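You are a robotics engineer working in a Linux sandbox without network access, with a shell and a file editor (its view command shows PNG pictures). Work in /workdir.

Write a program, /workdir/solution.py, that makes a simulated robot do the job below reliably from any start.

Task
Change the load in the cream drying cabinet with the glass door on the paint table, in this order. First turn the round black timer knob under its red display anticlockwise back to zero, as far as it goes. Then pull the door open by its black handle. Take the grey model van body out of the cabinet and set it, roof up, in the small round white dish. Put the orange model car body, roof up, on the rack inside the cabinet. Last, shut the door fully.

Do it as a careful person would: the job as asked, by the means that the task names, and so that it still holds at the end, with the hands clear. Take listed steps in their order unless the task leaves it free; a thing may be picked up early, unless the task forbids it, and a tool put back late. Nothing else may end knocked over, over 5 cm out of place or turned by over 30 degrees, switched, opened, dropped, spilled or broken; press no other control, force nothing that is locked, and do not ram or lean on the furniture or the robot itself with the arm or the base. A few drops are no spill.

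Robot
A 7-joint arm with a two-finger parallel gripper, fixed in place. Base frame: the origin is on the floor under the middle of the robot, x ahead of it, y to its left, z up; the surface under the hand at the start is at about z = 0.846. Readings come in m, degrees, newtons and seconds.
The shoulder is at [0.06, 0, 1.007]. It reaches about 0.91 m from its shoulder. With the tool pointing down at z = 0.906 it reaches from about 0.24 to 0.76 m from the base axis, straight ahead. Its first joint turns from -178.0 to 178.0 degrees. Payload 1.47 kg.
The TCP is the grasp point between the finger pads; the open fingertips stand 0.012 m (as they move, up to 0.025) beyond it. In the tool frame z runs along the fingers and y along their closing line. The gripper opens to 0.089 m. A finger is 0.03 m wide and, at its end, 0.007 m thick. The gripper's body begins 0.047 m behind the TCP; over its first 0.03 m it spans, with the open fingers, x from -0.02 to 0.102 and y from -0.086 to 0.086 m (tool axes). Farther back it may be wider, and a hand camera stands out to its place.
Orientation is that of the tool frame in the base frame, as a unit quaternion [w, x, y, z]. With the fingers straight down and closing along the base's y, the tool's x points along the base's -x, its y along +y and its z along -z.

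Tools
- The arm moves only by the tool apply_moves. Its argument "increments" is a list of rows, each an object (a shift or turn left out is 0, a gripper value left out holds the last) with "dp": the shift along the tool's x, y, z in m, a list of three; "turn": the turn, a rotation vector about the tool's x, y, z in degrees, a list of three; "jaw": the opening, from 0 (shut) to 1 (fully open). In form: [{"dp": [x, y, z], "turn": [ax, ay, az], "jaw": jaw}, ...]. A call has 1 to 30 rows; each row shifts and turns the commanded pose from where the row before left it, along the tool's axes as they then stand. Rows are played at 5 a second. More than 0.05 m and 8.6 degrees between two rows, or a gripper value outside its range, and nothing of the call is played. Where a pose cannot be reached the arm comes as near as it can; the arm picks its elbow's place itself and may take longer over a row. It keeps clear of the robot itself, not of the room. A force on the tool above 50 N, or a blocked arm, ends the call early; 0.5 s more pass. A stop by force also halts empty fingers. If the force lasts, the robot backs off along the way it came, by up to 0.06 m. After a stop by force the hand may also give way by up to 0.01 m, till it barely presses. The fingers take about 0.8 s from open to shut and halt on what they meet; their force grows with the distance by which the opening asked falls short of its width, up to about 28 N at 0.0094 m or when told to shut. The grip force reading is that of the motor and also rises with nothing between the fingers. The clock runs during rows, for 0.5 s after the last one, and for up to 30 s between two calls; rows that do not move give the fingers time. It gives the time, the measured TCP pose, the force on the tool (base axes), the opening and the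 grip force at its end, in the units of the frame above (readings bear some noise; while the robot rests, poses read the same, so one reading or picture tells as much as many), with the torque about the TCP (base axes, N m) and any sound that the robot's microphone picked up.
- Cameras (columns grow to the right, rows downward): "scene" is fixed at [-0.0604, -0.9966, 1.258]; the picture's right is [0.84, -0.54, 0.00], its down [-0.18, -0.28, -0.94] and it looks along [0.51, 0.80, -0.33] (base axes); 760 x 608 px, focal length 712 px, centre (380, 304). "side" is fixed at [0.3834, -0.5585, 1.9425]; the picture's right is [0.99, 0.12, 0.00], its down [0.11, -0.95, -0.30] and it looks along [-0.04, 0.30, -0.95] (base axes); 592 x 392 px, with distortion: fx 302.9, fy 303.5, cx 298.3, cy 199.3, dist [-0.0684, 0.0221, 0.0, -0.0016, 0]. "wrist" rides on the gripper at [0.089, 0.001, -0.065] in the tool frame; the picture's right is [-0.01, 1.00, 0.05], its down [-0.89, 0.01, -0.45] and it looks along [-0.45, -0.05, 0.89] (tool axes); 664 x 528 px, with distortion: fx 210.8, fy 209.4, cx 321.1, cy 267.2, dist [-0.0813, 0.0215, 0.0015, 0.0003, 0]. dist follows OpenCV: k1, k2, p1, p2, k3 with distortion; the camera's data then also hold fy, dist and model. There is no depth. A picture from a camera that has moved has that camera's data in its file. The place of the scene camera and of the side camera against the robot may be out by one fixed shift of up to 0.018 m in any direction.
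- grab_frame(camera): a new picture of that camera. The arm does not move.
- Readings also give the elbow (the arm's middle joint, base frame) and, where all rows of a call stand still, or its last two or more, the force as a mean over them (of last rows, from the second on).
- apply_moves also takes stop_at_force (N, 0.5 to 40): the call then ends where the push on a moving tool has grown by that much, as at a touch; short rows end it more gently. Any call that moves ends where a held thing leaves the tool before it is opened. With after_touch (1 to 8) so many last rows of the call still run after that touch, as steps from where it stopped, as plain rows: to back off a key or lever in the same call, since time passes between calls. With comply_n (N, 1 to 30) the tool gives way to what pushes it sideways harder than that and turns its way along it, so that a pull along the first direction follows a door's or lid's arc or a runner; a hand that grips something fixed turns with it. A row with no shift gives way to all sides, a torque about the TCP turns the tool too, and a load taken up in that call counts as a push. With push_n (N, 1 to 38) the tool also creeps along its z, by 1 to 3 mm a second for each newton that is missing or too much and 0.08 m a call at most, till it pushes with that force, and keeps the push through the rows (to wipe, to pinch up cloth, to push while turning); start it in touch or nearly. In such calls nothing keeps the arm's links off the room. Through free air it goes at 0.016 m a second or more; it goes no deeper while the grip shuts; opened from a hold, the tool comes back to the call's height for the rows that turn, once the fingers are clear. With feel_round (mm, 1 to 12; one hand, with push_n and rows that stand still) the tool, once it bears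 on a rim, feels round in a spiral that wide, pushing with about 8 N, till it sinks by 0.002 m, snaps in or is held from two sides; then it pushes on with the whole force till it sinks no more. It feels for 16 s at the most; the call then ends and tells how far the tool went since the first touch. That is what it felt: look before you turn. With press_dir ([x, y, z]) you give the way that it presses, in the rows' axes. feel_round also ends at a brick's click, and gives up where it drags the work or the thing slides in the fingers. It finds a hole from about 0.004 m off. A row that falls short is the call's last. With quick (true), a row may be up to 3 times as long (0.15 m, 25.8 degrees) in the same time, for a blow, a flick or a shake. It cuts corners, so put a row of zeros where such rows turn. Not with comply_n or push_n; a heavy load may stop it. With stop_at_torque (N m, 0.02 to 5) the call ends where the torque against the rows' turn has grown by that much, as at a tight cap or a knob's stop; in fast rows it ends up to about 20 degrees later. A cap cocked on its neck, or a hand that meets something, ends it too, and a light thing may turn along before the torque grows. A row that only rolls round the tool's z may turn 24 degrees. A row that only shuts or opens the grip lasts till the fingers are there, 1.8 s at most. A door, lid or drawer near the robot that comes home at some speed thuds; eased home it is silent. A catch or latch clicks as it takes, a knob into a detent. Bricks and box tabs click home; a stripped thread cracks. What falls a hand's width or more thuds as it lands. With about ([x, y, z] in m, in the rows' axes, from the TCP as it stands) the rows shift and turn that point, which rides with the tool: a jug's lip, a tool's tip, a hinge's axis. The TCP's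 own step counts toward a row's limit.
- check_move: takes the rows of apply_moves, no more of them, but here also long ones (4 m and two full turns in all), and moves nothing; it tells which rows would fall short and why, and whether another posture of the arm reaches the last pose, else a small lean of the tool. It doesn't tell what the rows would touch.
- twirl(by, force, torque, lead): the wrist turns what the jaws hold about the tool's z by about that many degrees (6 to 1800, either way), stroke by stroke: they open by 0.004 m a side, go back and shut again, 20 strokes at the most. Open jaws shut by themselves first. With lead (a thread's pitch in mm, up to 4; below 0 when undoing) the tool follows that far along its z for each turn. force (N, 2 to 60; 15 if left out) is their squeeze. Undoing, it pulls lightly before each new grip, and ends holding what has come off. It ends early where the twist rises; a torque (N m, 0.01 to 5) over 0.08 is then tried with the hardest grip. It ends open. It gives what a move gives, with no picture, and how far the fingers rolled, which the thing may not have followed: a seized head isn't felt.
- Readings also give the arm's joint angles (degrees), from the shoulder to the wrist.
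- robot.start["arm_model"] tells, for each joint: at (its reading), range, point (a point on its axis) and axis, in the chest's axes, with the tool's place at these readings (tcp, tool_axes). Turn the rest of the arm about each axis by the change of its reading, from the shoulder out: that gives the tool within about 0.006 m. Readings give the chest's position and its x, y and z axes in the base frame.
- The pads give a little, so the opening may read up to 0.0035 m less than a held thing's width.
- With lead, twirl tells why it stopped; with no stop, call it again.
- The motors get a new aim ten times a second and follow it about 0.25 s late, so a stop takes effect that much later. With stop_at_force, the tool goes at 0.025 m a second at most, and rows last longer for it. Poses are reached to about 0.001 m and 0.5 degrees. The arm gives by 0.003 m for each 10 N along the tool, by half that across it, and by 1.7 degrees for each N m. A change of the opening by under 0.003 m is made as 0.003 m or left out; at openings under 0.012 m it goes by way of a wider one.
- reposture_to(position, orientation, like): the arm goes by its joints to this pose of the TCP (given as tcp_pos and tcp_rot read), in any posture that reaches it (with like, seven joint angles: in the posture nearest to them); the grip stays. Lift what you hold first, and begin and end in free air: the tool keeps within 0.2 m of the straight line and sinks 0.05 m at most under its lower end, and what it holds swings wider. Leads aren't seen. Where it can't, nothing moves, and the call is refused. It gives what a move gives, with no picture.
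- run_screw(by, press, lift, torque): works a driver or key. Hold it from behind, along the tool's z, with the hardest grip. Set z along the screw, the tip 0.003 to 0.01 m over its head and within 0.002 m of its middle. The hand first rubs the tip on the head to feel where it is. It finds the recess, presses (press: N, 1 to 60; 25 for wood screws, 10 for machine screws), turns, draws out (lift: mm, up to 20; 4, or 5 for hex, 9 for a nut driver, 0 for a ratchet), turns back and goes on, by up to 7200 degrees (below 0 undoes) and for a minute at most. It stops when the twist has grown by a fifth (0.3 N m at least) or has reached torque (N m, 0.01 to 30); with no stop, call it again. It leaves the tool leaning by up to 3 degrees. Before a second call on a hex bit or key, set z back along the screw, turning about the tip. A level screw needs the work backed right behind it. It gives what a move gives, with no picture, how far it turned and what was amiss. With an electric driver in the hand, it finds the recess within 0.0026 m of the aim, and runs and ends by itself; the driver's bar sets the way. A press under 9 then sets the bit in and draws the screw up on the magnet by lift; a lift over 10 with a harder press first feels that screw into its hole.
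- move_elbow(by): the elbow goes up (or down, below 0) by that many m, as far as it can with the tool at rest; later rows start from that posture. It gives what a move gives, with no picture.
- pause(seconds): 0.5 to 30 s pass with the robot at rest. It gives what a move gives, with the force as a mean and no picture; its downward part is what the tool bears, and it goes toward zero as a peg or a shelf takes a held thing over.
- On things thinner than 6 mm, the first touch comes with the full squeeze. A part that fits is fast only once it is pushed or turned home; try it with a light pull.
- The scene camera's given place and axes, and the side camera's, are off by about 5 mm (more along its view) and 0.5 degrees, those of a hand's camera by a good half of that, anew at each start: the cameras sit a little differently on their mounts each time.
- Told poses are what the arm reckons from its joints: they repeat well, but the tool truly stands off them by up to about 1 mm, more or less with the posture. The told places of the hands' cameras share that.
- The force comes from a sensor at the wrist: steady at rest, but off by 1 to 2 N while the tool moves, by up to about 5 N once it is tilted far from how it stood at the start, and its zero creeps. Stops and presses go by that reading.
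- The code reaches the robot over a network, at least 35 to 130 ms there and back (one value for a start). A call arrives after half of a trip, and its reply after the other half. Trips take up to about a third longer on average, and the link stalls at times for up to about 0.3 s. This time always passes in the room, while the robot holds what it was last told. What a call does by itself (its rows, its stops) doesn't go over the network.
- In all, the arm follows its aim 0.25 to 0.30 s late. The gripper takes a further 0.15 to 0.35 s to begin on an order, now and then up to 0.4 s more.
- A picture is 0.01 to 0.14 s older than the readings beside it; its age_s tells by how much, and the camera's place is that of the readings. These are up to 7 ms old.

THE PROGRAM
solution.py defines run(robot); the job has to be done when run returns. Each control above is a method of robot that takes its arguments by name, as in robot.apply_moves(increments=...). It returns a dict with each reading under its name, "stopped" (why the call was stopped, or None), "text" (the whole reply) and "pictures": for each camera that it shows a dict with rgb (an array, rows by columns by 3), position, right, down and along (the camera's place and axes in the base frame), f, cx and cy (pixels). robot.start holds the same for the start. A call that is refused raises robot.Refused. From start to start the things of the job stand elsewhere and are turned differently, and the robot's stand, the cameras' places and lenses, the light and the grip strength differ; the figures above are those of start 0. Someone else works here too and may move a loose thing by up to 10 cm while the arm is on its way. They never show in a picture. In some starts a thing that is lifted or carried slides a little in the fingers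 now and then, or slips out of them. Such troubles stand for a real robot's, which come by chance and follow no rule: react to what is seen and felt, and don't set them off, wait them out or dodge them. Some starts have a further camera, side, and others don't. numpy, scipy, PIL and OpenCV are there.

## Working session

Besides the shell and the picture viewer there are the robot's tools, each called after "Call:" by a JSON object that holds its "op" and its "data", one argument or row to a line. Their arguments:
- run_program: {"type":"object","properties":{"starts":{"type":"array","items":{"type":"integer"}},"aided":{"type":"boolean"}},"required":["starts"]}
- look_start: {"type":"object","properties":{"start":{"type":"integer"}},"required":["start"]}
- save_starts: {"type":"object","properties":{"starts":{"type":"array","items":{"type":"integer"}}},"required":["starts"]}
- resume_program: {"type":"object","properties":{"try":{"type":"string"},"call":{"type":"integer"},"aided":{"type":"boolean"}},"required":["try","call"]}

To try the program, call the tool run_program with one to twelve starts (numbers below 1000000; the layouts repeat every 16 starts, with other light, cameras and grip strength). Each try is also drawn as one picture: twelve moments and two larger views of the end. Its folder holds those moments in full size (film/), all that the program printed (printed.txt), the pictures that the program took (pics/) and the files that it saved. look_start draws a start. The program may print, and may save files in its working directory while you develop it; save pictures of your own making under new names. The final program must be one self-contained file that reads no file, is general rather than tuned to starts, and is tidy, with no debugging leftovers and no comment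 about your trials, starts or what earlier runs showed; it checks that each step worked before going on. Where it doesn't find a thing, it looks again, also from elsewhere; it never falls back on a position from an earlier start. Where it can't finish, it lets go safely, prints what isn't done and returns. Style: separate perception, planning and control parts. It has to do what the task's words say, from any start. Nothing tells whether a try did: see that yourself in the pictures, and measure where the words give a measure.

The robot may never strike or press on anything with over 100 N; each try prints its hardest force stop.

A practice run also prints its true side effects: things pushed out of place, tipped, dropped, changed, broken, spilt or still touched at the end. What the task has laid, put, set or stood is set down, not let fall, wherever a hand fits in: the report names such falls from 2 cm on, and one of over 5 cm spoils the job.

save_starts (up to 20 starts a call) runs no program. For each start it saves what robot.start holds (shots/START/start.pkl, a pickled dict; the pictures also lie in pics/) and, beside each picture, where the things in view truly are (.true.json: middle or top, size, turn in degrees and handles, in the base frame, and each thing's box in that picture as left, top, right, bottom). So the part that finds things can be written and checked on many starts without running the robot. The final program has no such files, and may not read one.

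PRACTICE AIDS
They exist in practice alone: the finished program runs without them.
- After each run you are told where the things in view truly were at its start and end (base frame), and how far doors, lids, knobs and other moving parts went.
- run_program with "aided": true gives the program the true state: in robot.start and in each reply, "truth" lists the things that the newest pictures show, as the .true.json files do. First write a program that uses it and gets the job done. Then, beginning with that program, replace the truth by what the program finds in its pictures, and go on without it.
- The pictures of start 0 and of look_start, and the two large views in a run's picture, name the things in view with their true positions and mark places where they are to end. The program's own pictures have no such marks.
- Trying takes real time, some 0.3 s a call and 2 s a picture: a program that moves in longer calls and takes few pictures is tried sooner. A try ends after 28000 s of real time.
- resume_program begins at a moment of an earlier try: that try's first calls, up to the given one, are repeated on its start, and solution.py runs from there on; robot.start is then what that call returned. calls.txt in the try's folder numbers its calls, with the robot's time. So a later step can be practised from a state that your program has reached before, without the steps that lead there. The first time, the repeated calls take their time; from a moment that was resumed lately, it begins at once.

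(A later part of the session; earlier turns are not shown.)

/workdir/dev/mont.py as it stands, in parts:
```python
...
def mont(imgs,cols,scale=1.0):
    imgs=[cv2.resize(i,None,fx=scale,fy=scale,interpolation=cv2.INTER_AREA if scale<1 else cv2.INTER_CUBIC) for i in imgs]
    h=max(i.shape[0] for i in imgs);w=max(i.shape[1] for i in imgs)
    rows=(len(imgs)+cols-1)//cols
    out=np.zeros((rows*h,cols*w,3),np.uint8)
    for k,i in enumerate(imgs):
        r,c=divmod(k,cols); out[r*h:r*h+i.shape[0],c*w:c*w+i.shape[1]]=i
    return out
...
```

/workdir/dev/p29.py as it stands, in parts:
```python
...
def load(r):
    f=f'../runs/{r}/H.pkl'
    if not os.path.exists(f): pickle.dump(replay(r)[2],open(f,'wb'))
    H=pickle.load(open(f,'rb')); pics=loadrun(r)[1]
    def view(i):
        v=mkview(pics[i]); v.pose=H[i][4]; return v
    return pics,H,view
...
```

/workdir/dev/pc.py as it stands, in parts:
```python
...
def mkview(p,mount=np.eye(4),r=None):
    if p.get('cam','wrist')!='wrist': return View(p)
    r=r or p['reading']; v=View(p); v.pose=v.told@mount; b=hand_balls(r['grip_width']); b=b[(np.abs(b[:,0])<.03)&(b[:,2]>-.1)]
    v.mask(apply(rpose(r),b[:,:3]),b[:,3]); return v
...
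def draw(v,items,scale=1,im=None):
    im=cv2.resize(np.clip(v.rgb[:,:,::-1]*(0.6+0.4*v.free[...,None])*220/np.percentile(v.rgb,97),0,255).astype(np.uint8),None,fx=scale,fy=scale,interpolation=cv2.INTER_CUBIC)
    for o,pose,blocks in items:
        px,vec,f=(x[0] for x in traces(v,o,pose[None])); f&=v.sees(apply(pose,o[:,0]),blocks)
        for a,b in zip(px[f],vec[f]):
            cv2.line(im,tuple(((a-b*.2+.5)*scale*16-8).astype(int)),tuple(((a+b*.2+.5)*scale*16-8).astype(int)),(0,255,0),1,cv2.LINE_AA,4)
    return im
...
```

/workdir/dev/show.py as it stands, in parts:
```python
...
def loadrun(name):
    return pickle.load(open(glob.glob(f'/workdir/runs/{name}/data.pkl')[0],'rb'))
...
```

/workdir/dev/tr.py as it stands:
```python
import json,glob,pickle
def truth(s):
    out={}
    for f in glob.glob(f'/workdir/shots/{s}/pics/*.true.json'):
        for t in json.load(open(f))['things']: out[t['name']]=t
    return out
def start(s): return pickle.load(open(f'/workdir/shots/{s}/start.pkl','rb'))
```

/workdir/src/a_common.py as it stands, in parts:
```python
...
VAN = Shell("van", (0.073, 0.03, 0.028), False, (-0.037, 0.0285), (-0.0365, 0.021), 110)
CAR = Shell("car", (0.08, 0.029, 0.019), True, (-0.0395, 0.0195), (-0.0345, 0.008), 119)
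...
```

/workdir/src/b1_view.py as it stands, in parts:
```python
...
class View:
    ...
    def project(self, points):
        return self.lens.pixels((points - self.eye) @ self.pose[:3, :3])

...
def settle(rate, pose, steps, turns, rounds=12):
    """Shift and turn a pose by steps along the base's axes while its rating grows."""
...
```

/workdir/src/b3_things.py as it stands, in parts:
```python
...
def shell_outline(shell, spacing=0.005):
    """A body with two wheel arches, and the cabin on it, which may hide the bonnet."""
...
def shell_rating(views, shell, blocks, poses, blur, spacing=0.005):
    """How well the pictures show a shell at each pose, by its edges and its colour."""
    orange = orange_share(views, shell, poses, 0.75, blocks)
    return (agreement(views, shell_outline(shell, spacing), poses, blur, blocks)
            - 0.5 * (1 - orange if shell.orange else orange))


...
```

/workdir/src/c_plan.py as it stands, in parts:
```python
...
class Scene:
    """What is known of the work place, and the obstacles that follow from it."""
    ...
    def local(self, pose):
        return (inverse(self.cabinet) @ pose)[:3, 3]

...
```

Call:
{"op": "run_program", "data": {
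  "starts": [321,322,324,325,328,331,332,333,334,335]
}}

```text
start 321: the program ran to its end; ended at 469 s after 208 calls; force stops 0; side effects: none; picture: runs/018_start321/film.png
truly, at the start (base frame, m): drying cabinet timer middle [0.655, -0.033, 0.975], turned to 60.0 degrees (shut 0.0, open 100.0); drying cabinet door middle [0.618, 0.133, 0.98], turned to 11.3 degrees (shut 0.0, open 110.0); primed van body shell middle [0.695, 0.105, 0.943], turned 4.0 degrees; decal dish middle [0.54, -0.302, 0.871], turned 177.0 degrees; wagon body shell middle [0.398, -0.045, 0.865], turned 155.0 degrees; drying cabinet start button middle [0.663, -0.05, 0.905], slid to -0.0 (shut 0.0, open 0.002)
truly, at the end (base frame, m): drying cabinet timer middle [0.655, -0.033, 0.975], turned to 0.0 degrees (shut 0.0, open 100.0); drying cabinet door middle [0.643, 0.133, 0.98], turned to 0.0 degrees (shut 0.0, open 110.0); primed van body shell middle [0.541, -0.303, 0.873], turned -17.0 degrees; decal dish middle [0.54, -0.302, 0.871], turned 177.0 degrees; wagon body shell middle [0.742, 0.129, 0.939], turned 4.0 degrees; drying cabinet rack top [0.742, 0.139, 0.929], turned -86.0 degrees; drying cabinet middle [0.765, 0.1, 0.973], turned -86.0 degrees; drying cabinet start button middle [0.663, -0.05, 0.905], slid to -0.0 (shut 0.0, open 0.002); paint jar middle [0.906, 0.003, 1.302], turned -67.0 degrees; paint jar cap middle [0.906, 0.003, 1.326], turned -67.0 degrees; paint jar middle [0.908, 0.108, 1.302], turned -74.0 degrees; paint jar middle [0.914, -0.047, 1.302], turned -94.0 degrees; drying cabinet plug middle [0.94, -0.018, 1.156], turned -86.0 degrees; paint jar middle [0.921, 0.058, 1.302], turned -70.0 degrees; paint jar cap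 middle [0.908, 0.108, 1.326], turned -74.0 degrees; paint jar cap middle [0.914, -0.047, 1.326], turned -94.0 degrees
truly, parts that move: drying cabinet timer turns from 0 (shut) to 100 (open) degrees: 60 at the start, -0 to 60 on the way, 0 at the end; drying cabinet door turns from 0 (shut) to 110 (open) degrees: 11.3 at the start, -0 to 91 on the way, 0 at the end; drying cabinet start button slides from 0 (shut) to 2 (open) mm: -0 at the start, -0 to -0 on the way, -0 at the end; tank relief valve slides from 0 (shut) to 8 (open) mm: -0 at the start, -0 to -0 on the way, -0 at the end; ultrasonic start button slides from 0 (shut) to 2 (open) mm: -0 at the start, -0 to -0 on the way, -0 at the end; airbrush trigger slides from 0 (shut) to 4 (open) mm: -0 at the start, -0 to -0 on the way, -0 at the end; compressor switch turns from -12 (shut) to 12 (open) degrees: -12 at the start, -12 to -12 on the way, -12 at the end
cpu 92 pics 43 MB 396

start 322: the program ran to its end; ended at 333 s after 171 calls; force stops 0; side effects: none; picture: runs/018_start322/film.png
truly, at the start (base frame, m): drying cabinet timer middle [0.394, -0.51, 0.979], turned to 60.0 degrees (shut 0.0, open 100.0); drying cabinet door middle [0.485, -0.357, 0.984], turned to 19.3 degrees (shut 0.0, open 110.0); primed van body shell middle [0.524, -0.448, 0.947], turned -45.0 degrees; decal dish middle [0.063, -0.511, 0.874], turned -43.0 degrees; wagon body shell middle [0.337, -0.337, 0.868], turned 109.0 degrees; drying cabinet start button middle [0.387, -0.526, 0.909], slid to -0.0 (shut 0.0, open 0.002)
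truly, at the end (base frame, m): drying cabinet timer middle [0.394, -0.51, 0.979], turned to 0.1 degrees (shut 0.0, open 100.0); drying cabinet door middle [0.511, -0.39, 0.984], turned to 0.0 degrees (shut 0.0, open 110.0); primed van body shell middle [0.063, -0.511, 0.877], turned -104.0 degrees; decal dish middle [0.063, -0.511, 0.874], turned -43.0 degrees; wagon body shell middle [0.574, -0.469, 0.942], turned 135.0 degrees; drying cabinet rack top [0.581, -0.462, 0.933], turned -135.0 degrees; drying cabinet middle [0.567, -0.505, 0.976], turned -135.0 degrees; drying cabinet start button middle [0.387, -0.526, 0.909], slid to -0.0 (shut 0.0, open 0.002); paint jar middle [0.59, -0.672, 1.306], turned -158.0 degrees; paint jar cap middle [0.59, -0.672, 1.329], turned -158.0 degrees; paint jar middle [0.55, -0.711, 1.306], turned -118.0 degrees; paint jar middle [0.634, -0.645, 1.306], turned -159.0 degrees; drying cabinet plug middle [0.593, -0.714, 1.159], turned -135.0 degrees; paint jar cap middle [0.55, -0.711, 1.329], turned -118.0 degrees; paint jar middle [0.672, -0.61, 1.306], turned -157.0 degrees; paint jar cap middle [0.634, -0.645, 1.329], turned -159.0 degrees
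truly, parts that move: drying cabinet timer turns from 0 (shut) to 100 (open) degrees: 60 at the start, 0.1 to 60.1 on the way, 0.1 at the end; drying cabinet door turns from 0 (shut) to 110 (open) degrees: 19.3 at the start, -0 to 92.4 on the way, 0 at the end; drying cabinet start button slides from 0 (shut) to 2 (open) mm: -0 at the start, -0 to -0 on the way, -0 at the end; tank relief valve slides from 0 (shut) to 8 (open) mm: -0 at the start, -0 to -0 on the way, -0 at the end; ultrasonic start button slides from 0 (shut) to 2 (open) mm: -0 at the start, -0 to -0 on the way, -0 at the end; compressor switch turns from -12 (shut) to 12 (open) degrees: -12 at the start, -12 to -12 on the way, -12 at the end; kettle lid turns from 0 (shut) to 82 (open) degrees: -0 at the start, -0 to -0 on the way, -0 at the end
cpu 37 pics 34 MB 364

start 324: the program ran to its end; ended at 322 s after 158 calls; force stops 0; side effects: none; picture: runs/018_start324/film.png
truly, at the start (base frame, m): drying cabinet timer middle [0.628, -0.17, 0.974], turned to 60.0 degrees (shut 0.0, open 100.0); drying cabinet door middle [0.646, -0.004, 0.979], turned to 0.0 degrees (shut 0.0, open 110.0); primed van body shell middle [0.692, -0.041, 0.942], turned -7.0 degrees; decal dish middle [0.432, -0.387, 0.87], turned -111.0 degrees; wagon body shell middle [0.361, -0.07, 0.864], turned -172.0 degrees; drying cabinet start button middle [0.633, -0.187, 0.904], slid to -0.0 (shut 0.0, open 0.002); ultrasonic start button middle [0.606, -0.459, 0.899], slid to -0.0 (shut 0.0, open 0.002)
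truly, at the end (base frame, m): drying cabinet timer middle [0.628, -0.17, 0.974], turned to 0.1 degrees (shut 0.0, open 100.0); drying cabinet door middle [0.646, -0.004, 0.979], turned to 0.0 degrees (shut 0.0, open 110.0); primed van body shell middle [0.432, -0.389, 0.872], turned -5.0 degrees; decal dish middle [0.432, -0.387, 0.87], turned -111.0 degrees; wagon body shell middle [0.744, -0.027, 0.938], turned -6.0 degrees; drying cabinet rack top [0.745, -0.017, 0.928], turned -97.0 degrees; drying cabinet middle [0.761, -0.059, 0.972], turned -97.0 degrees; drying cabinet start button middle [0.632, -0.187, 0.904], slid to -0.0 (shut 0.0, open 0.002); paint jar middle [0.888, -0.127, 1.301], turned -106.0 degrees; paint jar cap middle [0.888, -0.127, 1.325], turned -106.0 degrees; paint jar middle [0.876, -0.23, 1.301], turned -73.0 degrees; paint jar middle [0.893, -0.179, 1.301], turned -107.0 degrees; drying cabinet plug middle [0.911, -0.207, 1.155], turned -97.0 degrees; paint jar middle [0.905, -0.077, 1.301], turned -82.0 degrees; paint jar cap middle [0.876, -0.23, 1.325], turned -73.0 degrees; paint jar cap middle [0.893, -0.179, 1.325], turned -107.0 degrees
truly, parts that move: drying cabinet timer turns from 0 (shut) to 100 (open) degrees: 60 at the start, 0 to 60.3 on the way, 0.1 at the end; drying cabinet door turns from 0 (shut) to 110 (open) degrees: 0 at the start, 0 to 92.3 on the way, 0 at the end; drying cabinet start button slides from 0 (shut) to 2 (open) mm: -0 at the start, -0 to -0 on the way, -0 at the end; ultrasonic start button slides from 0 (shut) to 2 (open) mm: -0 at the start, -0 to -0 on the way, -0 at the end; tank relief valve slides from 0 (shut) to 8 (open) mm: -0 at the start, -0 to -0 on the way, -0 at the end; compressor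 switch turns from -12 (shut) to 12 (open) degrees: -12 at the start, -12 to -12 on the way, -12 at the end; airbrush trigger slides from 0 (shut) to 4 (open) mm: -0 at the start, -0 to -0 on the way, -0 at the end; compressor fan turns from 0 (shut) to 360 (open) degrees: 0 at the start, 0 to 0 on the way, 0 at the end
cpu 41 pics 34 MB 393

start 325: the program ran to its end; ended at 345 s after 167 calls; force stops 0; side effects: none; picture: runs/018_start325/film.png
truly, at the start (base frame, m): drying cabinet timer middle [0.393, -0.57, 0.965], turned to 60.0 degrees (shut 0.0, open 100.0); drying cabinet door middle [0.501, -0.438, 0.97], turned to 11.9 degrees (shut 0.0, open 110.0); primed van body shell middle [0.526, -0.517, 0.933], turned -48.0 degrees; decal dish middle [0.087, -0.637, 0.86], turned -7.0 degrees; wagon body shell middle [0.231, -0.361, 0.854], turned 117.0 degrees; drying cabinet rack top [0.582, -0.535, 0.919], turned -138.0 degrees; bare race car body shell middle [0.611, -0.055, 0.852], turned -28.0 degrees
truly, at the end (base frame, m): drying cabinet timer middle [0.393, -0.57, 0.965], turned to 0.2 degrees (shut 0.0, open 100.0); drying cabinet door middle [0.517, -0.459, 0.97], turned to 0.0 degrees (shut 0.0, open 110.0); primed van body shell middle [0.086, -0.637, 0.863], turned -108.0 degrees; decal dish middle [0.087, -0.637, 0.86], turned -7.0 degrees; wagon body shell middle [0.569, -0.533, 0.928], turned -48.0 degrees; drying cabinet middle [0.565, -0.576, 0.962], turned -138.0 degrees; drying cabinet start button middle [0.384, -0.586, 0.895], slid to -0.0 (shut 0.0, open 0.002); paint jar middle [0.617, -0.715, 1.292], turned -150.0 degrees; paint jar middle [0.658, -0.683, 1.292], turned -120.0 degrees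; paint jar middle [0.691, -0.642, 1.292], turned -147.0 degrees; paint jar cap middle [0.617, -0.715, 1.315], turned -150.0 degrees; paint jar middle [0.581, -0.752, 1.292], turned -129.0 degrees; paint jar cap middle [0.658, -0.683, 1.315], turned -120.0 degrees; paint jar middle [0.536, -0.78, 1.292], turned -168.0 degrees; paint jar cap middle [0.691, -0.642, 1.315], turned -147.0 degrees; drying cabinet plug middle [0.578, -0.787, 1.145], turned -138.0 degrees
truly, parts that move: drying cabinet timer turns from 0 (shut) to 100 (open) degrees: 60 at the start, 0.1 to 60 on the way, 0.2 at the end; drying cabinet door turns from 0 (shut) to 110 (open) degrees: 11.9 at the start, -0 to 91.6 on the way, 0 at the end; drying cabinet start button slides from 0 (shut) to 2 (open) mm: -0 at the start, -0 to -0 on the way, -0 at the end; tank relief valve slides from 0 (shut) to 8 (open) mm: -0 at the start, -0 to -0 on the way, -0 at the end; compressor switch turns from -12 (shut) to 12 (open) degrees: -12 at the start, -12 to -12 on the way, -12 at the end; ultrasonic start button slides from 0 (shut) to 2 (open) mm: -0 at the start, -0 to -0 on the way, -0 at the end; airbrush trigger slides from 0 (shut) to 4 (open) mm: -0 at the start, -0 to -0 on the way, -0 at the end; compressor fan turns from 0 (shut) to 360 (open) degrees: 0 at the start, 0 to 0 on the way, 0 at the end
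cpu 40 pics 34 MB 407

start 328: the program ran to its end; ended at 444 s after 213 calls; force stops 0; side effects: none; picture: runs/018_start328/film.png
truly, at the start (base frame, m): drying cabinet timer middle [0.469, 0.4, 0.964], turned to 60.0 degrees (shut 0.0, open 100.0); drying cabinet door middle [0.346, 0.513, 0.969], turned to 0.0 degrees (shut 0.0, open 110.0); primed van body shell middle [0.403, 0.528, 0.932], turned 47.0 degrees; decal dish middle [0.598, 0.17, 0.859], turned -129.0 degrees; wagon body shell middle [0.394, 0.136, 0.854], turned -52.0 degrees; drying cabinet rack top [0.416, 0.585, 0.918], turned -43.0 degrees; drying cabinet start button middle [0.486, 0.393, 0.894], slid to -0.0 (shut 0.0, open 0.002); drying cabinet middle [0.459, 0.572, 0.962], turned -43.0 degrees; paint jar middle [0.629, 0.601, 1.291], turned -38.0 degrees; paint jar middle [0.593, 0.637, 1.291], turned -68.0 degrees
truly, at the end (base frame, m): drying cabinet timer middle [0.469, 0.4, 0.964], turned to 0.0 degrees (shut 0.0, open 100.0); drying cabinet door middle [0.346, 0.513, 0.969], turned to 0.0 degrees (shut 0.0, open 110.0); primed van body shell middle [0.6, 0.17, 0.862], turned 28.0 degrees; decal dish middle [0.598, 0.17, 0.859], turned -129.0 degrees; wagon body shell middle [0.423, 0.577, 0.928], turned 47.0 degrees; drying cabinet rack top [0.416, 0.585, 0.918], turned -43.0 degrees; drying cabinet middle [0.459, 0.572, 0.962], turned -43.0 degrees; drying cabinet start button middle [0.486, 0.393, 0.894], slid to -0.0 (shut 0.0, open 0.002); paint jar middle [0.593, 0.637, 1.291], turned -68.0 degrees; paint jar middle [0.629, 0.601, 1.291], turned -38.0 degrees; paint jar cap middle [0.593, 0.637, 1.314], turned -68.0 degrees;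 paint jar cap middle [0.629, 0.601, 1.314], turned -38.0 degrees; drying cabinet plug middle [0.667, 0.605, 1.144], turned -43.0 degrees; paint jar middle [0.512, 0.704, 1.291], turned -29.0 degrees; paint jar middle [0.562, 0.682, 1.291], turned -24.0 degrees; paint jar middle [0.671, 0.572, 1.291], turned -25.0 degrees
truly, parts that move: drying cabinet timer turns from 0 (shut) to 100 (open) degrees: 60 at the start, -0 to 60 on the way, 0 at the end; drying cabinet door turns from 0 (shut) to 110 (open) degrees: 0 at the start, 0 to 91.8 on the way, 0 at the end; drying cabinet start button slides from 0 (shut) to 2 (open) mm: -0 at the start, -0 to -0 on the way, -0 at the end; tank relief valve slides from 0 (shut) to 8 (open) mm: -0 at the start, -0 to -0 on the way, -0 at the end; ultrasonic start button slides from 0 (shut) to 2 (open) mm: -0 at the start, -0 to -0 on the way, -0 at the end; airbrush trigger slides from 0 (shut) to 4 (open) mm: -0 at the start, -0 to -0 on the way, -0 at the end; compressor switch turns from -12 (shut) to 12 (open) degrees: -12 at the start, -12 to -12 on the way, -12 at the end; compressor fan turns from 0 (shut) to 360 (open) degrees: 0 at the start, 0 to 0 on the way, 0 at the end
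cpu 52 pics 38 MB 368

start 331: the program ran to its end; ended at 332 s after 168 calls; force stops 0; side effects: none; picture: runs/018_start331/film.png
truly, at the start (base frame, m): drying cabinet timer middle [0.569, 0.347, 0.966], turned to 60.0 degrees (shut 0.0, open 100.0); drying cabinet door middle [0.458, 0.472, 0.971], turned to 0.0 degrees (shut 0.0, open 110.0); primed van body shell middle [0.517, 0.481, 0.933], turned 41.0 degrees; decal dish middle [0.574, 0.131, 0.861], turned -30.0 degrees; wagon body shell middle [0.338, 0.314, 0.855], turned 137.0 degrees; drying cabinet rack top [0.534, 0.536, 0.92], turned -49.0 degrees; drying cabinet start button middle [0.585, 0.338, 0.896], slid to -0.0 (shut 0.0, open 0.002); drying cabinet middle [0.576, 0.519, 0.963], turned -49.0 degrees; paint jar middle [0.783, 0.493, 1.293], turned -57.0 degrees
truly, at the end (base frame, m): drying cabinet timer middle [0.569, 0.347, 0.966], turned to 0.0 degrees (shut 0.0, open 100.0); drying cabinet door middle [0.458, 0.472, 0.971], turned to 0.0 degrees (shut 0.0, open 110.0); primed van body shell middle [0.576, 0.127, 0.863], turned 23.0 degrees; decal dish middle [0.574, 0.131, 0.861], turned -30.0 degrees; wagon body shell middle [0.572, 0.477, 0.929], turned 42.0 degrees; drying cabinet rack top [0.534, 0.536, 0.92], turned -49.0 degrees; drying cabinet middle [0.576, 0.519, 0.963], turned -49.0 degrees; drying cabinet start button middle [0.585, 0.338, 0.896], slid to -0.0 (shut 0.0, open 0.002); paint jar middle [0.717, 0.573, 1.293], turned -46.0 degrees; paint jar middle [0.68, 0.61, 1.293], turned -48.0 degrees; paint jar middle [0.783, 0.493, 1.293], turned -57.0 degrees; drying cabinet plug middle [0.786, 0.532, 1.146], turned -49.0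 degrees; paint jar middle [0.758, 0.537, 1.293], turned -47.0 degrees; paint jar middle [0.651, 0.653, 1.293], turned -24.0 degrees; paint jar middle [0.821, 0.457, 1.293], turned -21.0 degrees; paint jar middle [0.607, 0.686, 1.293], turned -47.0 degrees
truly, parts that move: drying cabinet timer turns from 0 (shut) to 100 (open) degrees: 60 at the start, 0 to 60 on the way, 0 at the end; drying cabinet door turns from 0 (shut) to 110 (open) degrees: 0 at the start, 0 to 91.9 on the way, 0 at the end; drying cabinet start button slides from 0 (shut) to 2 (open) mm: -0 at the start, -0 to -0 on the way, -0 at the end; tank relief valve slides from 0 (shut) to 8 (open) mm: -0 at the start, -0 to -0 on the way, -0 at the end; ultrasonic start button slides from 0 (shut) to 2 (open) mm: -0 at the start, -0 to -0 on the way, -0 at the end; airbrush trigger slides from 0 (shut) to 4 (open) mm: -0 at the start, -0 to -0 on the way, -0 at the end; compressor switch turns from -12 (shut) to 12 (open) degrees: -12 at the start, -12 to -12 on the way, -12 at the end; compressor fan turns from 0 (shut) to 360 (open) degrees: 0 at the start, 0 to 0 on the way, 0 at the end
cpu 44 pics 33 MB 389

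start 332: the program ran to its end; ended at 372 s after 191 calls; force stops 0; side effects: none; picture: runs/018_start332/film.png
truly, at the start (base frame, m): drying cabinet timer middle [0.631, -0.153, 0.973], turned to 60.0 degrees (shut 0.0, open 100.0); drying cabinet door middle [0.615, 0.017, 0.978], turned to 12.5 degrees (shut 0.0, open 110.0); primed van body shell middle [0.69, -0.023, 0.941], turned -4.0 degrees; decal dish middle [0.528, -0.359, 0.869], turned -146.0 degrees; wagon body shell middle [0.332, -0.207, 0.863], turned -172.0 degrees; drying cabinet rack top [0.742, 0.003, 0.927], turned -94.0 degrees; drying cabinet start button middle [0.636, -0.171, 0.903], slid to -0.0 (shut 0.0, open 0.002); drying cabinet middle [0.759, -0.038, 0.971], turned -94.0 degrees; paint jar middle [0.883, -0.154, 1.3], turned -47.0 degrees; paint jar cap middle [0.883, -0.154, 1.324], turned -47.0 degrees; paint jar middle [0.885, -0.205, 1.3], turned -102.0 degrees; paint jar cap middle [0.885, -0.205, 1.324], turned -102.0 degrees; paint jar middle [0.899, -0.103, 1.3], turned -107.0 degrees; drying cabinet plug middle [0.915, -0.18, 1.154], turned -94.0 degrees; paint jar middle [0.881, -0.257, 1.3], turned -85.0 degrees; paint jar middle [0.897, -0.05, 1.3], turned -93.0 degrees
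truly, at the end (base frame, m): drying cabinet timer middle [0.631, -0.153, 0.973], turned to 0.0 degrees (shut 0.0, open 100.0); drying cabinet door middle [0.643, 0.013, 0.978], turned to 0.0 degrees (shut 0.0, open 110.0); primed van body shell middle [0.526, -0.36, 0.871], turned -24.0 degrees; decal dish middle [0.528, -0.359, 0.869], turned -146.0 degrees; wagon body shell middle [0.742, -0.007, 0.937], turned -4.0 degrees; drying cabinet rack top [0.742, 0.003, 0.927], turned -94.0 degrees; drying cabinet middle [0.759, -0.038, 0.971], turned -94.0 degrees; drying cabinet start button middle [0.636, -0.171, 0.903], slid to -0.0 (shut 0.0, open 0.002); paint jar middle [0.883, -0.154, 1.3], turned -47.0 degrees; paint jar cap middle [0.883, -0.154, 1.324], turned -47.0 degrees; paint jar middle [0.897, -0.05, 1.3], turned -93.0 degrees; paint jar middle [0.899, -0.103, 1.3], turned -107.0 degrees; paint jar middle [0.885, -0.205, 1.3], turned -102.0 degrees; paint jar cap middle [0.897, -0.05, 1.324], turned -93.0 degrees; drying cabinet plug middle [0.915, -0.18, 1.154], turned -94.0 degrees; paint jar cap middle [0.899, -0.103, 1.324], turned -107.0 degrees
truly, parts that move: drying cabinet timer turns from 0 (shut) to 100 (open) degrees: 60 at the start, -0 to 60 on the way, 0 at the end; drying cabinet door turns from 0 (shut) to 110 (open) degrees: 12.5 at the start, -0 to 91.8 on the way, 0 at the end; drying cabinet start button slides from 0 (shut) to 2 (open) mm: -0 at the start, -0 to -0 on the way, -0 at the end; tank relief valve slides from 0 (shut) to 8 (open) mm: -0 at the start, -0 to -0 on the way, -0 at the end; ultrasonic start button slides from 0 (shut) to 2 (open) mm: -0 at the start, -0 to -0 on the way, -0 at the end; airbrush trigger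 slides from 0 (shut) to 4 (open) mm: -0 at the start, -0 to -0 on the way, -0 at the end; compressor switch turns from -12 (shut) to 12 (open) degrees: -12 at the start, -12 to -12 on the way, -12 at the end
cpu 39 pics 35 MB 365

start 333: the program ran to its end; ended at 350 s after 174 calls; force stops 0; side effects: none; picture: runs/018_start333/film.png
truly, at the start (base frame, m): drying cabinet timer middle [0.283, -0.604, 0.963], turned to 60.0 degrees (shut 0.0, open 100.0); drying cabinet door middle [0.399, -0.479, 0.968], turned to 11.8 degrees (shut 0.0, open 110.0); primed van body shell middle [0.42, -0.56, 0.931], turned -52.0 degrees; decal dish middle [0.021, -0.554, 0.858], turned -108.0 degrees; wagon body shell middle [0.068, -0.414, 0.852], turned 37.0 degrees; measuring jug middle [-0.138, -0.718, 0.915], turned -101.0 degrees; drying cabinet start button middle [0.274, -0.62, 0.893], slid to -0.0 (shut 0.0, open 0.002)
truly, at the end (base frame, m): drying cabinet timer middle [0.283, -0.604, 0.963], turned to 0.0 degrees (shut 0.0, open 100.0); drying cabinet door middle [0.414, -0.501, 0.968], turned to 0.0 degrees (shut 0.0, open 110.0); primed van body shell middle [0.021, -0.554, 0.861], turned -72.0 degrees; decal dish middle [0.021, -0.554, 0.858], turned -108.0 degrees; wagon body shell middle [0.466, -0.587, 0.926], turned -52.0 degrees; drying cabinet rack top [0.474, -0.581, 0.917], turned -142.0 degrees; drying cabinet middle [0.455, -0.621, 0.96], turned -142.0 degrees; drying cabinet start button middle [0.274, -0.62, 0.893], slid to -0.0 (shut 0.0, open 0.002); paint jar middle [0.502, -0.767, 1.29], turned -149.0 degrees; paint jar middle [0.576, -0.695, 1.29], turned -168.0 degrees; paint jar middle [0.46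, -0.797, 1.29], turned -128.0 degrees; paint jar middle [0.547, -0.736, 1.29], turned -160.0 degrees; paint jar cap middle [0.502, -0.767, 1.313], turned -149.0 degrees; paint jar cap middle [0.576, -0.695, 1.313], turned -168.0 degrees; paint jar cap middle [0.46, -0.797, 1.313], turned -128.0 degrees; drying cabinet plug middle [0.455, -0.832, 1.143], turned -142.0 degrees
truly, parts that move: drying cabinet timer turns from 0 (shut) to 100 (open) degrees: 60 at the start, -0 to 60 on the way, 0 at the end; drying cabinet door turns from 0 (shut) to 110 (open) degrees: 11.8 at the start, -0 to 91.5 on the way, 0 at the end; drying cabinet start button slides from 0 (shut) to 2 (open) mm: -0 at the start, -0 to -0 on the way, -0 at the end; tank relief valve slides from 0 (shut) to 8 (open) mm: -0 at the start, -0 to -0 on the way, -0 at the end; ultrasonic start button slides from 0 (shut) to 2 (open) mm: -0 at the start, -0 to -0 on the way, -0 at the end; compressor switch turns from -12 (shut) to 12 (open) degrees: -12 at the start, -12 to -12 on the way, -12 at the end; compressor fan turns from 0 (shut) to 360 (open) degrees: 0 at the start, 0 to 0 on the way, 0 at the end
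cpu 41 pics 34 MB 384

start 334: the program ran to its end; ended at 450 s after 222 calls; force stops 0; side effects: none; picture: runs/018_start334/film.png
truly, at the start (base frame, m): drying cabinet timer middle [0.587, 0.324, 0.98], turned to 60.0 degrees (shut 0.0, open 100.0); drying cabinet door middle [0.452, 0.429, 0.985], turned to 12.2 degrees (shut 0.0, open 110.0); primed van body shell middle [0.531, 0.457, 0.948], turned 43.0 degrees; decal dish middle [0.569, 0.016, 0.875], turned 14.0 degrees; wagon body shell middle [0.315, 0.207, 0.869], turned 170.0 degrees; drying cabinet start button middle [0.603, 0.316, 0.91], slid to -0.0 (shut 0.0, open 0.002); drying cabinet middle [0.589, 0.497, 0.977], turned -47.0 degrees
truly, at the end (base frame, m): drying cabinet timer middle [0.587, 0.324, 0.98], turned to 0.2 degrees (shut 0.0, open 100.0); drying cabinet door middle [0.472, 0.446, 0.985], turned to 0.0 degrees (shut 0.0, open 110.0); primed van body shell middle [0.569, 0.014, 0.878], turned 4.0 degrees; decal dish middle [0.569, 0.016, 0.875], turned 14.0 degrees; wagon body shell middle [0.555, 0.506, 0.943], turned 43.0 degrees; drying cabinet rack top [0.547, 0.513, 0.934], turned -47.0 degrees; drying cabinet middle [0.589, 0.497, 0.977], turned -47.0 degrees; drying cabinet start button middle [0.603, 0.316, 0.91], slid to -0.0 (shut 0.0, open 0.002); paint jar middle [0.758, 0.513, 1.307], turned -71.0 degrees; paint jar cap middle [0.758, 0.513, 1.33], turned -71.0 degrees; paint jar middle [0.693, 0.593, 1.307], turned -35.0 degrees; paint jar middle [0.733, 0.558, 1.307], turned -25.0 degrees; drying cabinet plug middle [0.799, 0.515, 1.16], turned -47.0 degrees; paint jar middle [0.651, 0.624, 1.307], turned -71.0 degrees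; paint jar middle [0.8, 0.481, 1.307], turned -23.0 degrees; paint jar cap middle [0.693, 0.593, 1.33], turned -35.0 degrees
truly, parts that move: drying cabinet timer turns from 0 (shut) to 100 (open) degrees: 60 at the start, 0.2 to 60 on the way, 0.2 at the end; drying cabinet door turns from 0 (shut) to 110 (open) degrees: 12.2 at the start, -0 to 91.8 on the way, 0 at the end; drying cabinet start button slides from 0 (shut) to 2 (open) mm: -0 at the start, -0 to -0 on the way, -0 at the end; tank relief valve slides from 0 (shut) to 8 (open) mm: -0 at the start, -0 to -0 on the way, -0 at the end; ultrasonic start button slides from 0 (shut) to 2 (open) mm: -0 at the start, -0 to -0 on the way, -0 at the end; compressor switch turns from -12 (shut) to 12 (open) degrees: -12 at the start, -12 to -12 on the way, -12 at the end
cpu 53 pics 44 MB 390

start 335: the program ran to its end; ended at 505 s after 237 calls; force stops 0; side effects: none; picture: runs/018_start335/film.png
truly, at the start (base frame, m): drying cabinet timer middle [0.545, 0.372, 0.974], turned to 60.0 degrees (shut 0.0, open 100.0); drying cabinet door middle [0.397, 0.463, 0.979], turned to 16.2 degrees (shut 0.0, open 110.0); primed van body shell middle [0.482, 0.501, 0.942], turned 46.0 degrees; decal dish middle [0.482, 0.265, 0.869], turned 72.0 degrees; wagon body shell middle [0.344, 0.142, 0.863], turned 176.0 degrees; drying cabinet rack top [0.495, 0.558, 0.928], turned -44.0 degrees
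truly, at the end (base frame, m): drying cabinet timer middle [0.545, 0.372, 0.974], turned to 0.1 degrees (shut 0.0, open 100.0); drying cabinet door middle [0.424, 0.487, 0.979], turned to 0.0 degrees (shut 0.0, open 110.0); primed van body shell middle [0.482, 0.264, 0.872], turned 5.0 degrees; decal dish middle [0.482, 0.265, 0.869], turned 72.0 degrees; wagon body shell middle [0.502, 0.55, 0.937], turned 46.0 degrees; drying cabinet rack top [0.495, 0.558, 0.928], turned -44.0 degrees; drying cabinet middle [0.538, 0.544, 0.971], turned -44.0 degrees; drying cabinet start button middle [0.562, 0.365, 0.904], slid to -0.0 (shut 0.0, open 0.002); paint jar middle [0.671, 0.607, 1.301], turned -56.0 degrees; paint jar middle [0.632, 0.641, 1.301], turned -53.0 degrees; paint jar middle [0.714, 0.577, 1.301], turned -9.0 degrees; drying cabinet plug middle [0.746, 0.574, 1.154], turned -44.0 degrees; paint jar middle [0.604, 0.686, 1.301], turned -8.0 degrees; drying cabinet cord middle [0.731, 0.563, 0.973]
truly, parts that move: drying cabinet timer turns from 0 (shut) to 100 (open) degrees: 60 at the start, 0 to 60.1 on the way, 0.1 at the end; drying cabinet door turns from 0 (shut) to 110 (open) degrees: 16.2 at the start, -0 to 92.3 on the way, 0 at the end; drying cabinet start button slides from 0 (shut) to 2 (open) mm: -0 at the start, -0 to -0 on the way, -0 at the end; tank relief valve slides from 0 (shut) to 8 (open) mm: -0 at the start, -0 to -0 on the way, -0 at the end; ultrasonic start button slides from 0 (shut) to 2 (open) mm: -0 at the start, -0 to -0 on the way, -0 at the end; compressor switch turns from -12 (shut) to 12 (open) degrees: -12 at the start, -12 to -12 on the way, -12 at the end; airbrush trigger slides from 0 (shut) to 4 (open) mm: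 -0 at the start, -0 to -0 on the way, -0 at the end; compressor fan turns from 0 (shut) to 360 (open) degrees: 0 at the start, 0 to 0 on the way, 0 at the end
cpu 62 pics 42 MB 389
```

```bash
cd /workdir && python dev/sm.py 018 && sed -n '/PICK/,$p' runs/018_start331/out.log | cut -c1-160
```

```text
321 k d rNone/1 van41 moved van22 moved van22 van41 car52 car22 d
322 k d van41 car47 car22 d
324 k d van41 car47 car22 d
325 k d van41 car52 car30 d
328 k d van41 car47 SLIP car47 car22 d
331 k d R van41 car52 R car22 moved d
332 k k d van41 car47 car22 d
333 k d van41 car52 car22 d
334 R k d van41 SLIP rNone/2 van65 car52 car22 d
335 R R k d van41 moved van22 moved van22 van41 car52 car22 d
PICK #73 van pitch 41 w 0.03 cost 0.34 to [-0.15  -0.166  0.019]
still_there p15 True 
still_there p16 True 
pick p16 True
dish_moved p17 False
  #85 stopped in row 13: the force on the tool changed by as much as was ask  
set_down p17 True
   rating 0.91 2
locate_shell p19 van [-0.15  -0.169  0.018] yaw -19 roll 0 up 1.00
   rating 1.02 2
locate_shell p21 car [-0.205  0.129  0.009] yaw 95 roll 0 up 1.00
   reach False 0 0s
PICK #109 car pitch 52 w 0.029 cost 0.48 to [0.027 0.155 0.084]
still_there p22 True 
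still_there p23 True 
pick p23 True
  #118 stopped in row 11: the force on the tool changed by as much as was ask  
set_down p23 True
  #122 reposture_to REFUSED [-27. -26.  81. 137.  57.  17. 149.] [-45. -33.  77. 145.  88.   7. 138.] it found no way there; nothing
   rating 0.86 2
locate_shell p25 car [0.026 0.155 0.084] yaw 2 roll 0 up 1.00
PICK #134 car pitch 22 w 0.029 cost 0.00 to [0.09  0.155 0.084]
still_there p26 False 
pick p26 False
   rating 0.93 2
locate_shell p28 car [0.079 0.095 0.084] yaw 0 roll 0 up 1.00
   rating 0.97 2
locate_shell p30 van [-0.15  -0.169  0.018] yaw -19 roll 0 up 1.00
locate_door p31 91.8 None
  #163 stopped in row 18: the force on the tool changed by as much as was ask click 
lead_handle p31 True 0.0
locate_door p32 -0.1 None
```

```bash
cd /workdir && for s in 321 335; do sed -n '/locate_shell/,/PICK.*car/p' runs/018_start$s/out.log | cut -c1-130; echo; done; sed -n '/PICK/,/PICK.*car/p' runs/018_start334/out.log | cut -c1-130; head -14 runs/018_start332/out.log | cut -c1-130; python -c "
import json
for t in json.load(open([f for f in __import__('glob').glob('shots/0/pics/*wrist*.true.json')][0])):
    if 'rack' in str(t): print(t)"
```

```text
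locate_shell p15 van [0.04  0.135 0.088] yaw 0 roll 0 up 1.00
PICK #64 van pitch 41 w 0.03 cost 0.34 to [-0.144 -0.26   0.018]
still_there p16 False 
pick p16 False
   rating 0.85 2
locate_shell p18 van [0.07  0.091 0.088] yaw 4 roll 0 up 1.00
   reach False 0 0s
PICK #77 van pitch 22 w 0.03 cost 1.70 to [0.04  0.155 0.088]
still_there p19 False 
pick p19 False
   rating 0.81 2
locate_shell p21 van [0.07  0.09  0.088] yaw 2 roll 0 up 1.00
   reach False 0 0s
PICK #90 van pitch 22 w 0.03 cost 1.38 to [0.04  0.155 0.088]
still_there p21 True 
still_there p21 True 
pick p21 True
  #97 stopped in row 8: the force on the tool changed by as much as was aske  
  #98 stopped in row 6: the force on the tool changed by as much as was aske  
set_down p21 True
   rating 0.85 2
locate_shell p23 van [0.04  0.159 0.088] yaw 14 roll 0 up 1.00
PICK #108 van pitch 41 w 0.03 cost 0.34 to [-0.144 -0.26   0.018]
still_there p24 True 
still_there p25 True 
pick p25 True
dish_moved p26 False
  #121 stopped in row 15: the force on the tool changed by as much as was ask  
set_down p26 True
   rating 0.77 2
locate_shell p28 van [-0.144 -0.262  0.018] yaw -21 roll 0 up 1.00
   rating 0.94 2
locate_shell p30 car [-0.267  0.007  0.009] yaw 151 roll 0 up 1.00
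   reach False 0 0s
PICK #139 car pitch 52 w 0.029 cost 0.48 to [0.027 0.155 0.084]
locate_shell p34 car [0.028 0.154 0.084] yaw -1 roll 0 up 1.00
PICK #163 car pitch 22 w 0.029 cost 0.00 to [0.09  0.155 0.084]
locate_shell p38 car [0.09  0.155 0.084] yaw -0 roll 0 up 1.00
   rating 0.65 2
locate_shell p40 van [-0.146 -0.26   0.018] yaw -21 roll 0 up 1.00
locate_door p41 91.3 None
  #203 stopped in row 15: the force on the tool changed by as much as was ask click 
lead_handle p41 True 0.1
locate_door p42 0.1 None

locate_shell p14 van [0.04  0.135 0.088] yaw 0 roll 0 up 1.00
PICK #85 van pitch 41 w 0.03 cost 0.34 to [-0.132 -0.028  0.018]
still_there p15 False 
pick p15 False
   rating 0.92 2
locate_shell p17 van [0.064 0.085 0.088] yaw -1 roll 0 up 1.00
   reach False 0 0s
PICK #100 van pitch 22 w 0.03 cost 1.38 to [0.04  0.155 0.088]
still_there p18 False 
pick p18 False
   rating 0.94 2
locate_shell p20 van [0.065 0.085 0.088] yaw -1 roll 0 up 1.00
   reach False 0 0s
PICK #113 van pitch 22 w 0.03 cost 1.70 to [0.04  0.155 0.088]
still_there p20 True 
still_there p20 True 
pick p20 True
  #120 stopped in row 11: the force on the tool changed by as much as was ask  
set_down p20 True
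   rating 0.87 2
locate_shell p22 van [0.046 0.157 0.088] yaw 10 roll 0 up 1.00
PICK #130 van pitch 41 w 0.03 cost 0.34 to [-0.131 -0.028  0.018]
still_there p23 True 
still_there p24 True 
pick p24 True
dish_moved p25 False
  #142 stopped in row 15: the force on the tool changed by as much as was ask  
set_down p25 True
   rating 0.95 2
locate_shell p27 van [-0.132 -0.029  0.018] yaw -42 roll 0 up 1.00
   rating 1.0 2
locate_shell p29 car [-0.316 -0.013  0.009] yaw 129 roll 0 up 1.00
   reach False 0 0s
PICK #166 car pitch 52 w 0.029 cost 0.34 to [0.027 0.155 0.084]
locate_shell p33 car [0.026 0.154 0.084] yaw 0 roll 0 up 1.00
PICK #196 car pitch 22 w 0.029 cost 0.00 to [0.09  0.155 0.084]
locate_shell p37 car [0.09  0.155 0.084] yaw -1 roll 0 up 1.00
   rating 0.9 2
locate_shell p39 van [-0.132 -0.029  0.018] yaw -42 roll 0 up 1.00
locate_door p40 92.1 None
  #232 stopped in row 17: the force on the tool changed by as much as was ask click 
lead_handle p40 True 0.0
locate_door p41 0.2 None

PICK #72 van pitch 41 w 0.03 cost 0.34 to [-0.234 -0.214  0.018]
still_there p15 True 
still_there p16 True 
pick p16 True
  #80 stopped in row 9: the held thing left the tool; the commanded pose is   
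LET_GO False
   rating 0.71 2
   rating 0.67 2
   rating None 2
   rating 0.72 2
locate_shell p24 van [-0.091  0.132  0.014] yaw -35 roll 0 up 1.00
PICK #113 van pitch 65 w 0.03 cost 0.00 to [-0.234 -0.214  0.019]
still_there p25 True 
still_there p26 True 
pick p26 True
dish_moved p27 False
  #124 stopped in row 15: the force on the tool changed by as much as was ask  
set_down p27 True
   rating 0.9 2
locate_shell p29 van [-0.234 -0.214  0.018] yaw -39 roll 0 up 1.00
   rating 0.89 2
locate_shell p31 car [-0.289  0.1    0.009] yaw 129 roll 0 up 1.00
   reach False 0 0s
PICK #149 car pitch 52 w 0.029 cost 0.48 to [0.027 0.155 0.084]
PICK #174 car pitch 22 w 0.029 cost 0.00 to [0.09  0.155 0.084]
still_there p36 True 
still_there p37 True 
pick p37 True
  #184 stopped in row 12: the force on the tool changed by as much as was ask  
set_down p37 True
   rating 0.71 2
locate_shell p39 car [0.092 0.155 0.084] yaw -0 roll 0 up 1.00
   rating 0.88 2
locate_shell p41 van [-0.234 -0.214  0.018] yaw -39 roll 0 up 1.00
locate_door p42 91.9 None
  #217 stopped in row 16: the force on the tool changed by as much as was ask click 
lead_handle p42 True 0.0
locate_door p43 -0.2 None
locate_cabinet p6 [ 0.6403 -0.1546  0.8536] door 12.4 None
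   rating 0.89 2
survey p8 dish [-0.097 -0.213  0.   ] car [-0.304 -0.076  0.009] yaw -167 roll 0 up 1.00
   reach False 2 0s
knob_setting p9 62.0 None
  #40  click 
turn_knob p9 False
   reach False 2 0s
knob_setting p10 24.0 None
  #49  click 
turn_knob p10 True
knob_setting p11 0.0 None
locate_door p12 12.7 None
lead_handle p12 False 92.0
```

```bash
cd /workdir/dev && cat p29.py; cat show.py | head -30; cat res.py r1.py; cat p32.py
```

```text
from p27 import *
import os
NAMES={VAN:'primed van body shell',CAR:'wagon body shell'}
def load(r):
    f=f'../runs/{r}/H.pkl'
    if not os.path.exists(f): pickle.dump(replay(r)[2],open(f,'wb'))
    H=pickle.load(open(f,'rb')); pics=loadrun(r)[1]
    def view(i):
        v=mkview(pics[i]); v.pose=H[i][4]; return v
    return pics,H,view
def crop(v,p,items,s=4,h=190):
    c=(v.project(np.array(p))*s).astype(int); im=cv2.copyMakeBorder(draw(v,items,s),h,h,h,h,0)
    return im[c[1]:c[1]+2*h,c[0]:c[0]+2*h]
if __name__=='__main__':
    ims=[]
    for r,idx in (('015_start223',(27,28,33,34)),('015_start215',(27,28,29,30))):
        pics,H,view=load(r)
        for i in idx:
            t=things(pics[i]['truth']).get(NAMES[CAR]); print(t and (t,apply(inverse(H[i][0]),t['centre']).round(4)))
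            if t: ims.append(crop(view(i),t['centre'],[]))
    cv2.imwrite('../view/m.png',mont(ims,4))
import sys,pickle,glob,numpy as np,cv2
sys.path.insert(0,'/workdir/dev')
from mont import mont
def loadrun(name):
    return pickle.load(open(glob.glob(f'/workdir/runs/{name}/data.pkl')[0],'rb'))
if __name__=='__main__':
    log,pics=loadrun(sys.argv[1])
    idx=eval(sys.argv[2]) if len(sys.argv)>2 else range(len(pics))
    cols=int(sys.argv[3]) if len(sys.argv)>3 else 6
    sc=float(sys.argv[4]) if len(sys.argv)>4 else .45
    ims=[]
    for i in idx:
        p=pics[i]; im=np.ascontiguousarray(p['rgb'][:,:,::-1]).copy(); cv2.putText(im,f"{i} {p['tag'][-30:]}",(5,25),0,.8,(0,255,0),2); ims.append(im)
    cv2.imwrite('/workdir/view/m.png',mont(ims,cols,sc))

def restore(robot,run,call):
    import os
    d='/workdir/runs/'+run; st=pickle.load(open(d+'/start.pkl','rb')); now=robot.start; robot.start=st
    job=Job(robot); job.arm.reading=robot.pause(seconds=.5); sc=job.scene
    pics=pickle.load(open(d+'/data.pkl','rb'))[1]; i=max(k for k,p in enumerate(pics) if p['n']<=call)
    for p in pics[:i+1]: _T.update(things(p['truth'] or []))
    if 'state' in pics[i]:
        s,job.scout.mount,job.arm.zero_errors=pickle.loads(pics[i]['state']); sc.__dict__.update(s); sc.shells={k:s['shells'][k.name] for k in NAMES if k.name in s['shells']}
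    else:
        sc.cabinet,job.scout.mount,job.arm.zero_errors=pickle.load(open(d+'/H.pkl','rb'))[i][:3]; sc.door=_T['drying cabinet door']['now']
        sc.dish=shift(*_T['decal dish']['centre'][:2],sc.cabinet[2,3]); sc.shells={k:shift(*_T[n]['centre'])@turn(z=_T[n]['yaw']) for k,n in NAMES.items()}
    job.arm.aim=job.arm.pose
    return job
def _run(robot):
    job=restore(robot,'015_start223',184); job.load_car()
from pc import *
import pc
cases=pickle.load(open('cases2.pkl','rb')); R={}
_bf=best_find
def bf(f,l):
    global F; F=list(f); return _bf(F,-9)
pc.best_find=bf
for n,c in enumerate(cases):
    if c['kind']!=sys.argv[1]: continue
    SH=VAN if c['kind']=='van' else CAR
    V=[mkview(p,c['mount']) for p in c['pics']]; cab=c['cab']; t=c['t']; pose=shift(*t['centre'])@turn(z=t['yaw'])@turn(x=t['tilt']); loc=apply(inverse(cab),t['centre'])
    sc=Scene(); sc.cabinet=cab; sc.dish=shift(*c['dish']['centre'][:2],cab[2,3]); sp=sc.spots(loc,.2); d=np.hypot(*(sp[:,:2]-loc[:2]).T); t0=time.time()
    f=search_shell(V,cab,sc.spots(loc,.15),SH); t0=time.time()-t0
    wf=max([g.rating for g in F if abs(g.pose[2,2]-pose[2,2])>.01],default=0); wp=max([g.rating for g in F if np.linalg.norm((g.pose-pose)[:2,3])>.008],default=0)
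    g=search_shell(V,cab,sp[d>.05],SH) if SH is VAN else None
    e=np.linalg.norm((f.pose-pose)[:2,3])*1e3; a=np.linalg.norm(step_between(f.pose,pose)[1])
    R.setdefault(c['kind']+('_rack' if loc[0]>0 else ''),[]).append((f.rating,f.rating-wf,f.rating-wp,g.rating if g else 0,e,a,t0))
for k,v in R.items(): v=np.array(v); print(k,len(v),'(rating, face margin, place margin, false, mm, deg, s)\n min',v.min(0).round(2),'\n med',np.median(v,0).round(2),'\n max',v.max(0).round(2))
```

```bash
cd /workdir/dev && cat > q.py <<'E'
from pc import *
import pc
SH={'van':VAN,'car':CAR}
def load(r):
    pics=loadrun(r)[1]
    def view(i):
        v=mkview(pics[i]); v.pose=pics[i]['pose']; return v
    def scene(i):
        s=pickle.loads(pics[i]['state'])[0]; sc=Scene(); sc.__dict__.update(s); sc.shells={SH[k]:p for k,p in s['shells'].items()}; return sc
    return pics,view,scene
def crop(v,p,items,s=3,h=160):
    c=(v.project(np.array(p))*s).astype(int); im=cv2.copyMakeBorder(draw(v,items,s),h,h,h,h,0)
    c=np.clip(c,0,np.array(im.shape[1::-1])-2*h)
    return im[c[1]:c[1]+2*h,c[0]:c[0]+2*h]
E
cat > q1.py <<'E'
from q import *
ims=[]
for r,idx,j in (('018_start321',(27,28),29),('018_start321',(39,40),41),('018_start334',(17,18),25),('018_start334',(19,20),25)):
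    pics,view,scene=load(r); p=scene(j).shells[VAN]
    for i in idx:
        v=view(i); print(r,i,shell_rating([v],VAN,(),p[None],0).round(2),settle(partial(shell_rating,[v],VAN,(),blur=0),p,(.0005,.0005,0),(0,0,1)).rating,(scene(i).local(v.pose)).round(2),(scene(i).local(scene(j).cabinet)*1e3).round(1))
        ims.append(crop(v,p[:3,3],[(shell_outline(VAN),p,())]))
cv2.imwrite('../view/m.png',mont(ims,4))
E
OMP_NUM_THREADS=1 python q1.py
```

```text
018_start321 27 [0.68] 0.8262655174550119 [-0.19 -0.17  0.19] [0. 0. 0.]
018_start321 28 [0.86] 0.8631167924974069 [-0.23 -0.31  0.19] [0. 0. 0.]
018_start321 39 [0.55] 0.7750982205790156 [-0.19 -0.18  0.19] [-0.1 -0.   0. ]
018_start321 40 [0.75] 0.7453164249893649 [-0.23 -0.31  0.19] [ 0. -0.  0.]
018_start334 17 [0.67] 0.7931741304506629 [-0.11  0.22  0.19] [ 0.   0.1 -0.1]
018_start334 18 [0.63] 0.6715048375588256 [-0.11  0.05  0.19] [ 0.   0.1 -0.1]
018_start334 19 [0.61] 0.7212484924737292 [-0.11  0.22  0.23] [ 0.   0.1 -0.1]
018_start334 20 [0.57] 0.650301652273332 [-0.11  0.05  0.23] [ 0.   0.1 -0.1]
```

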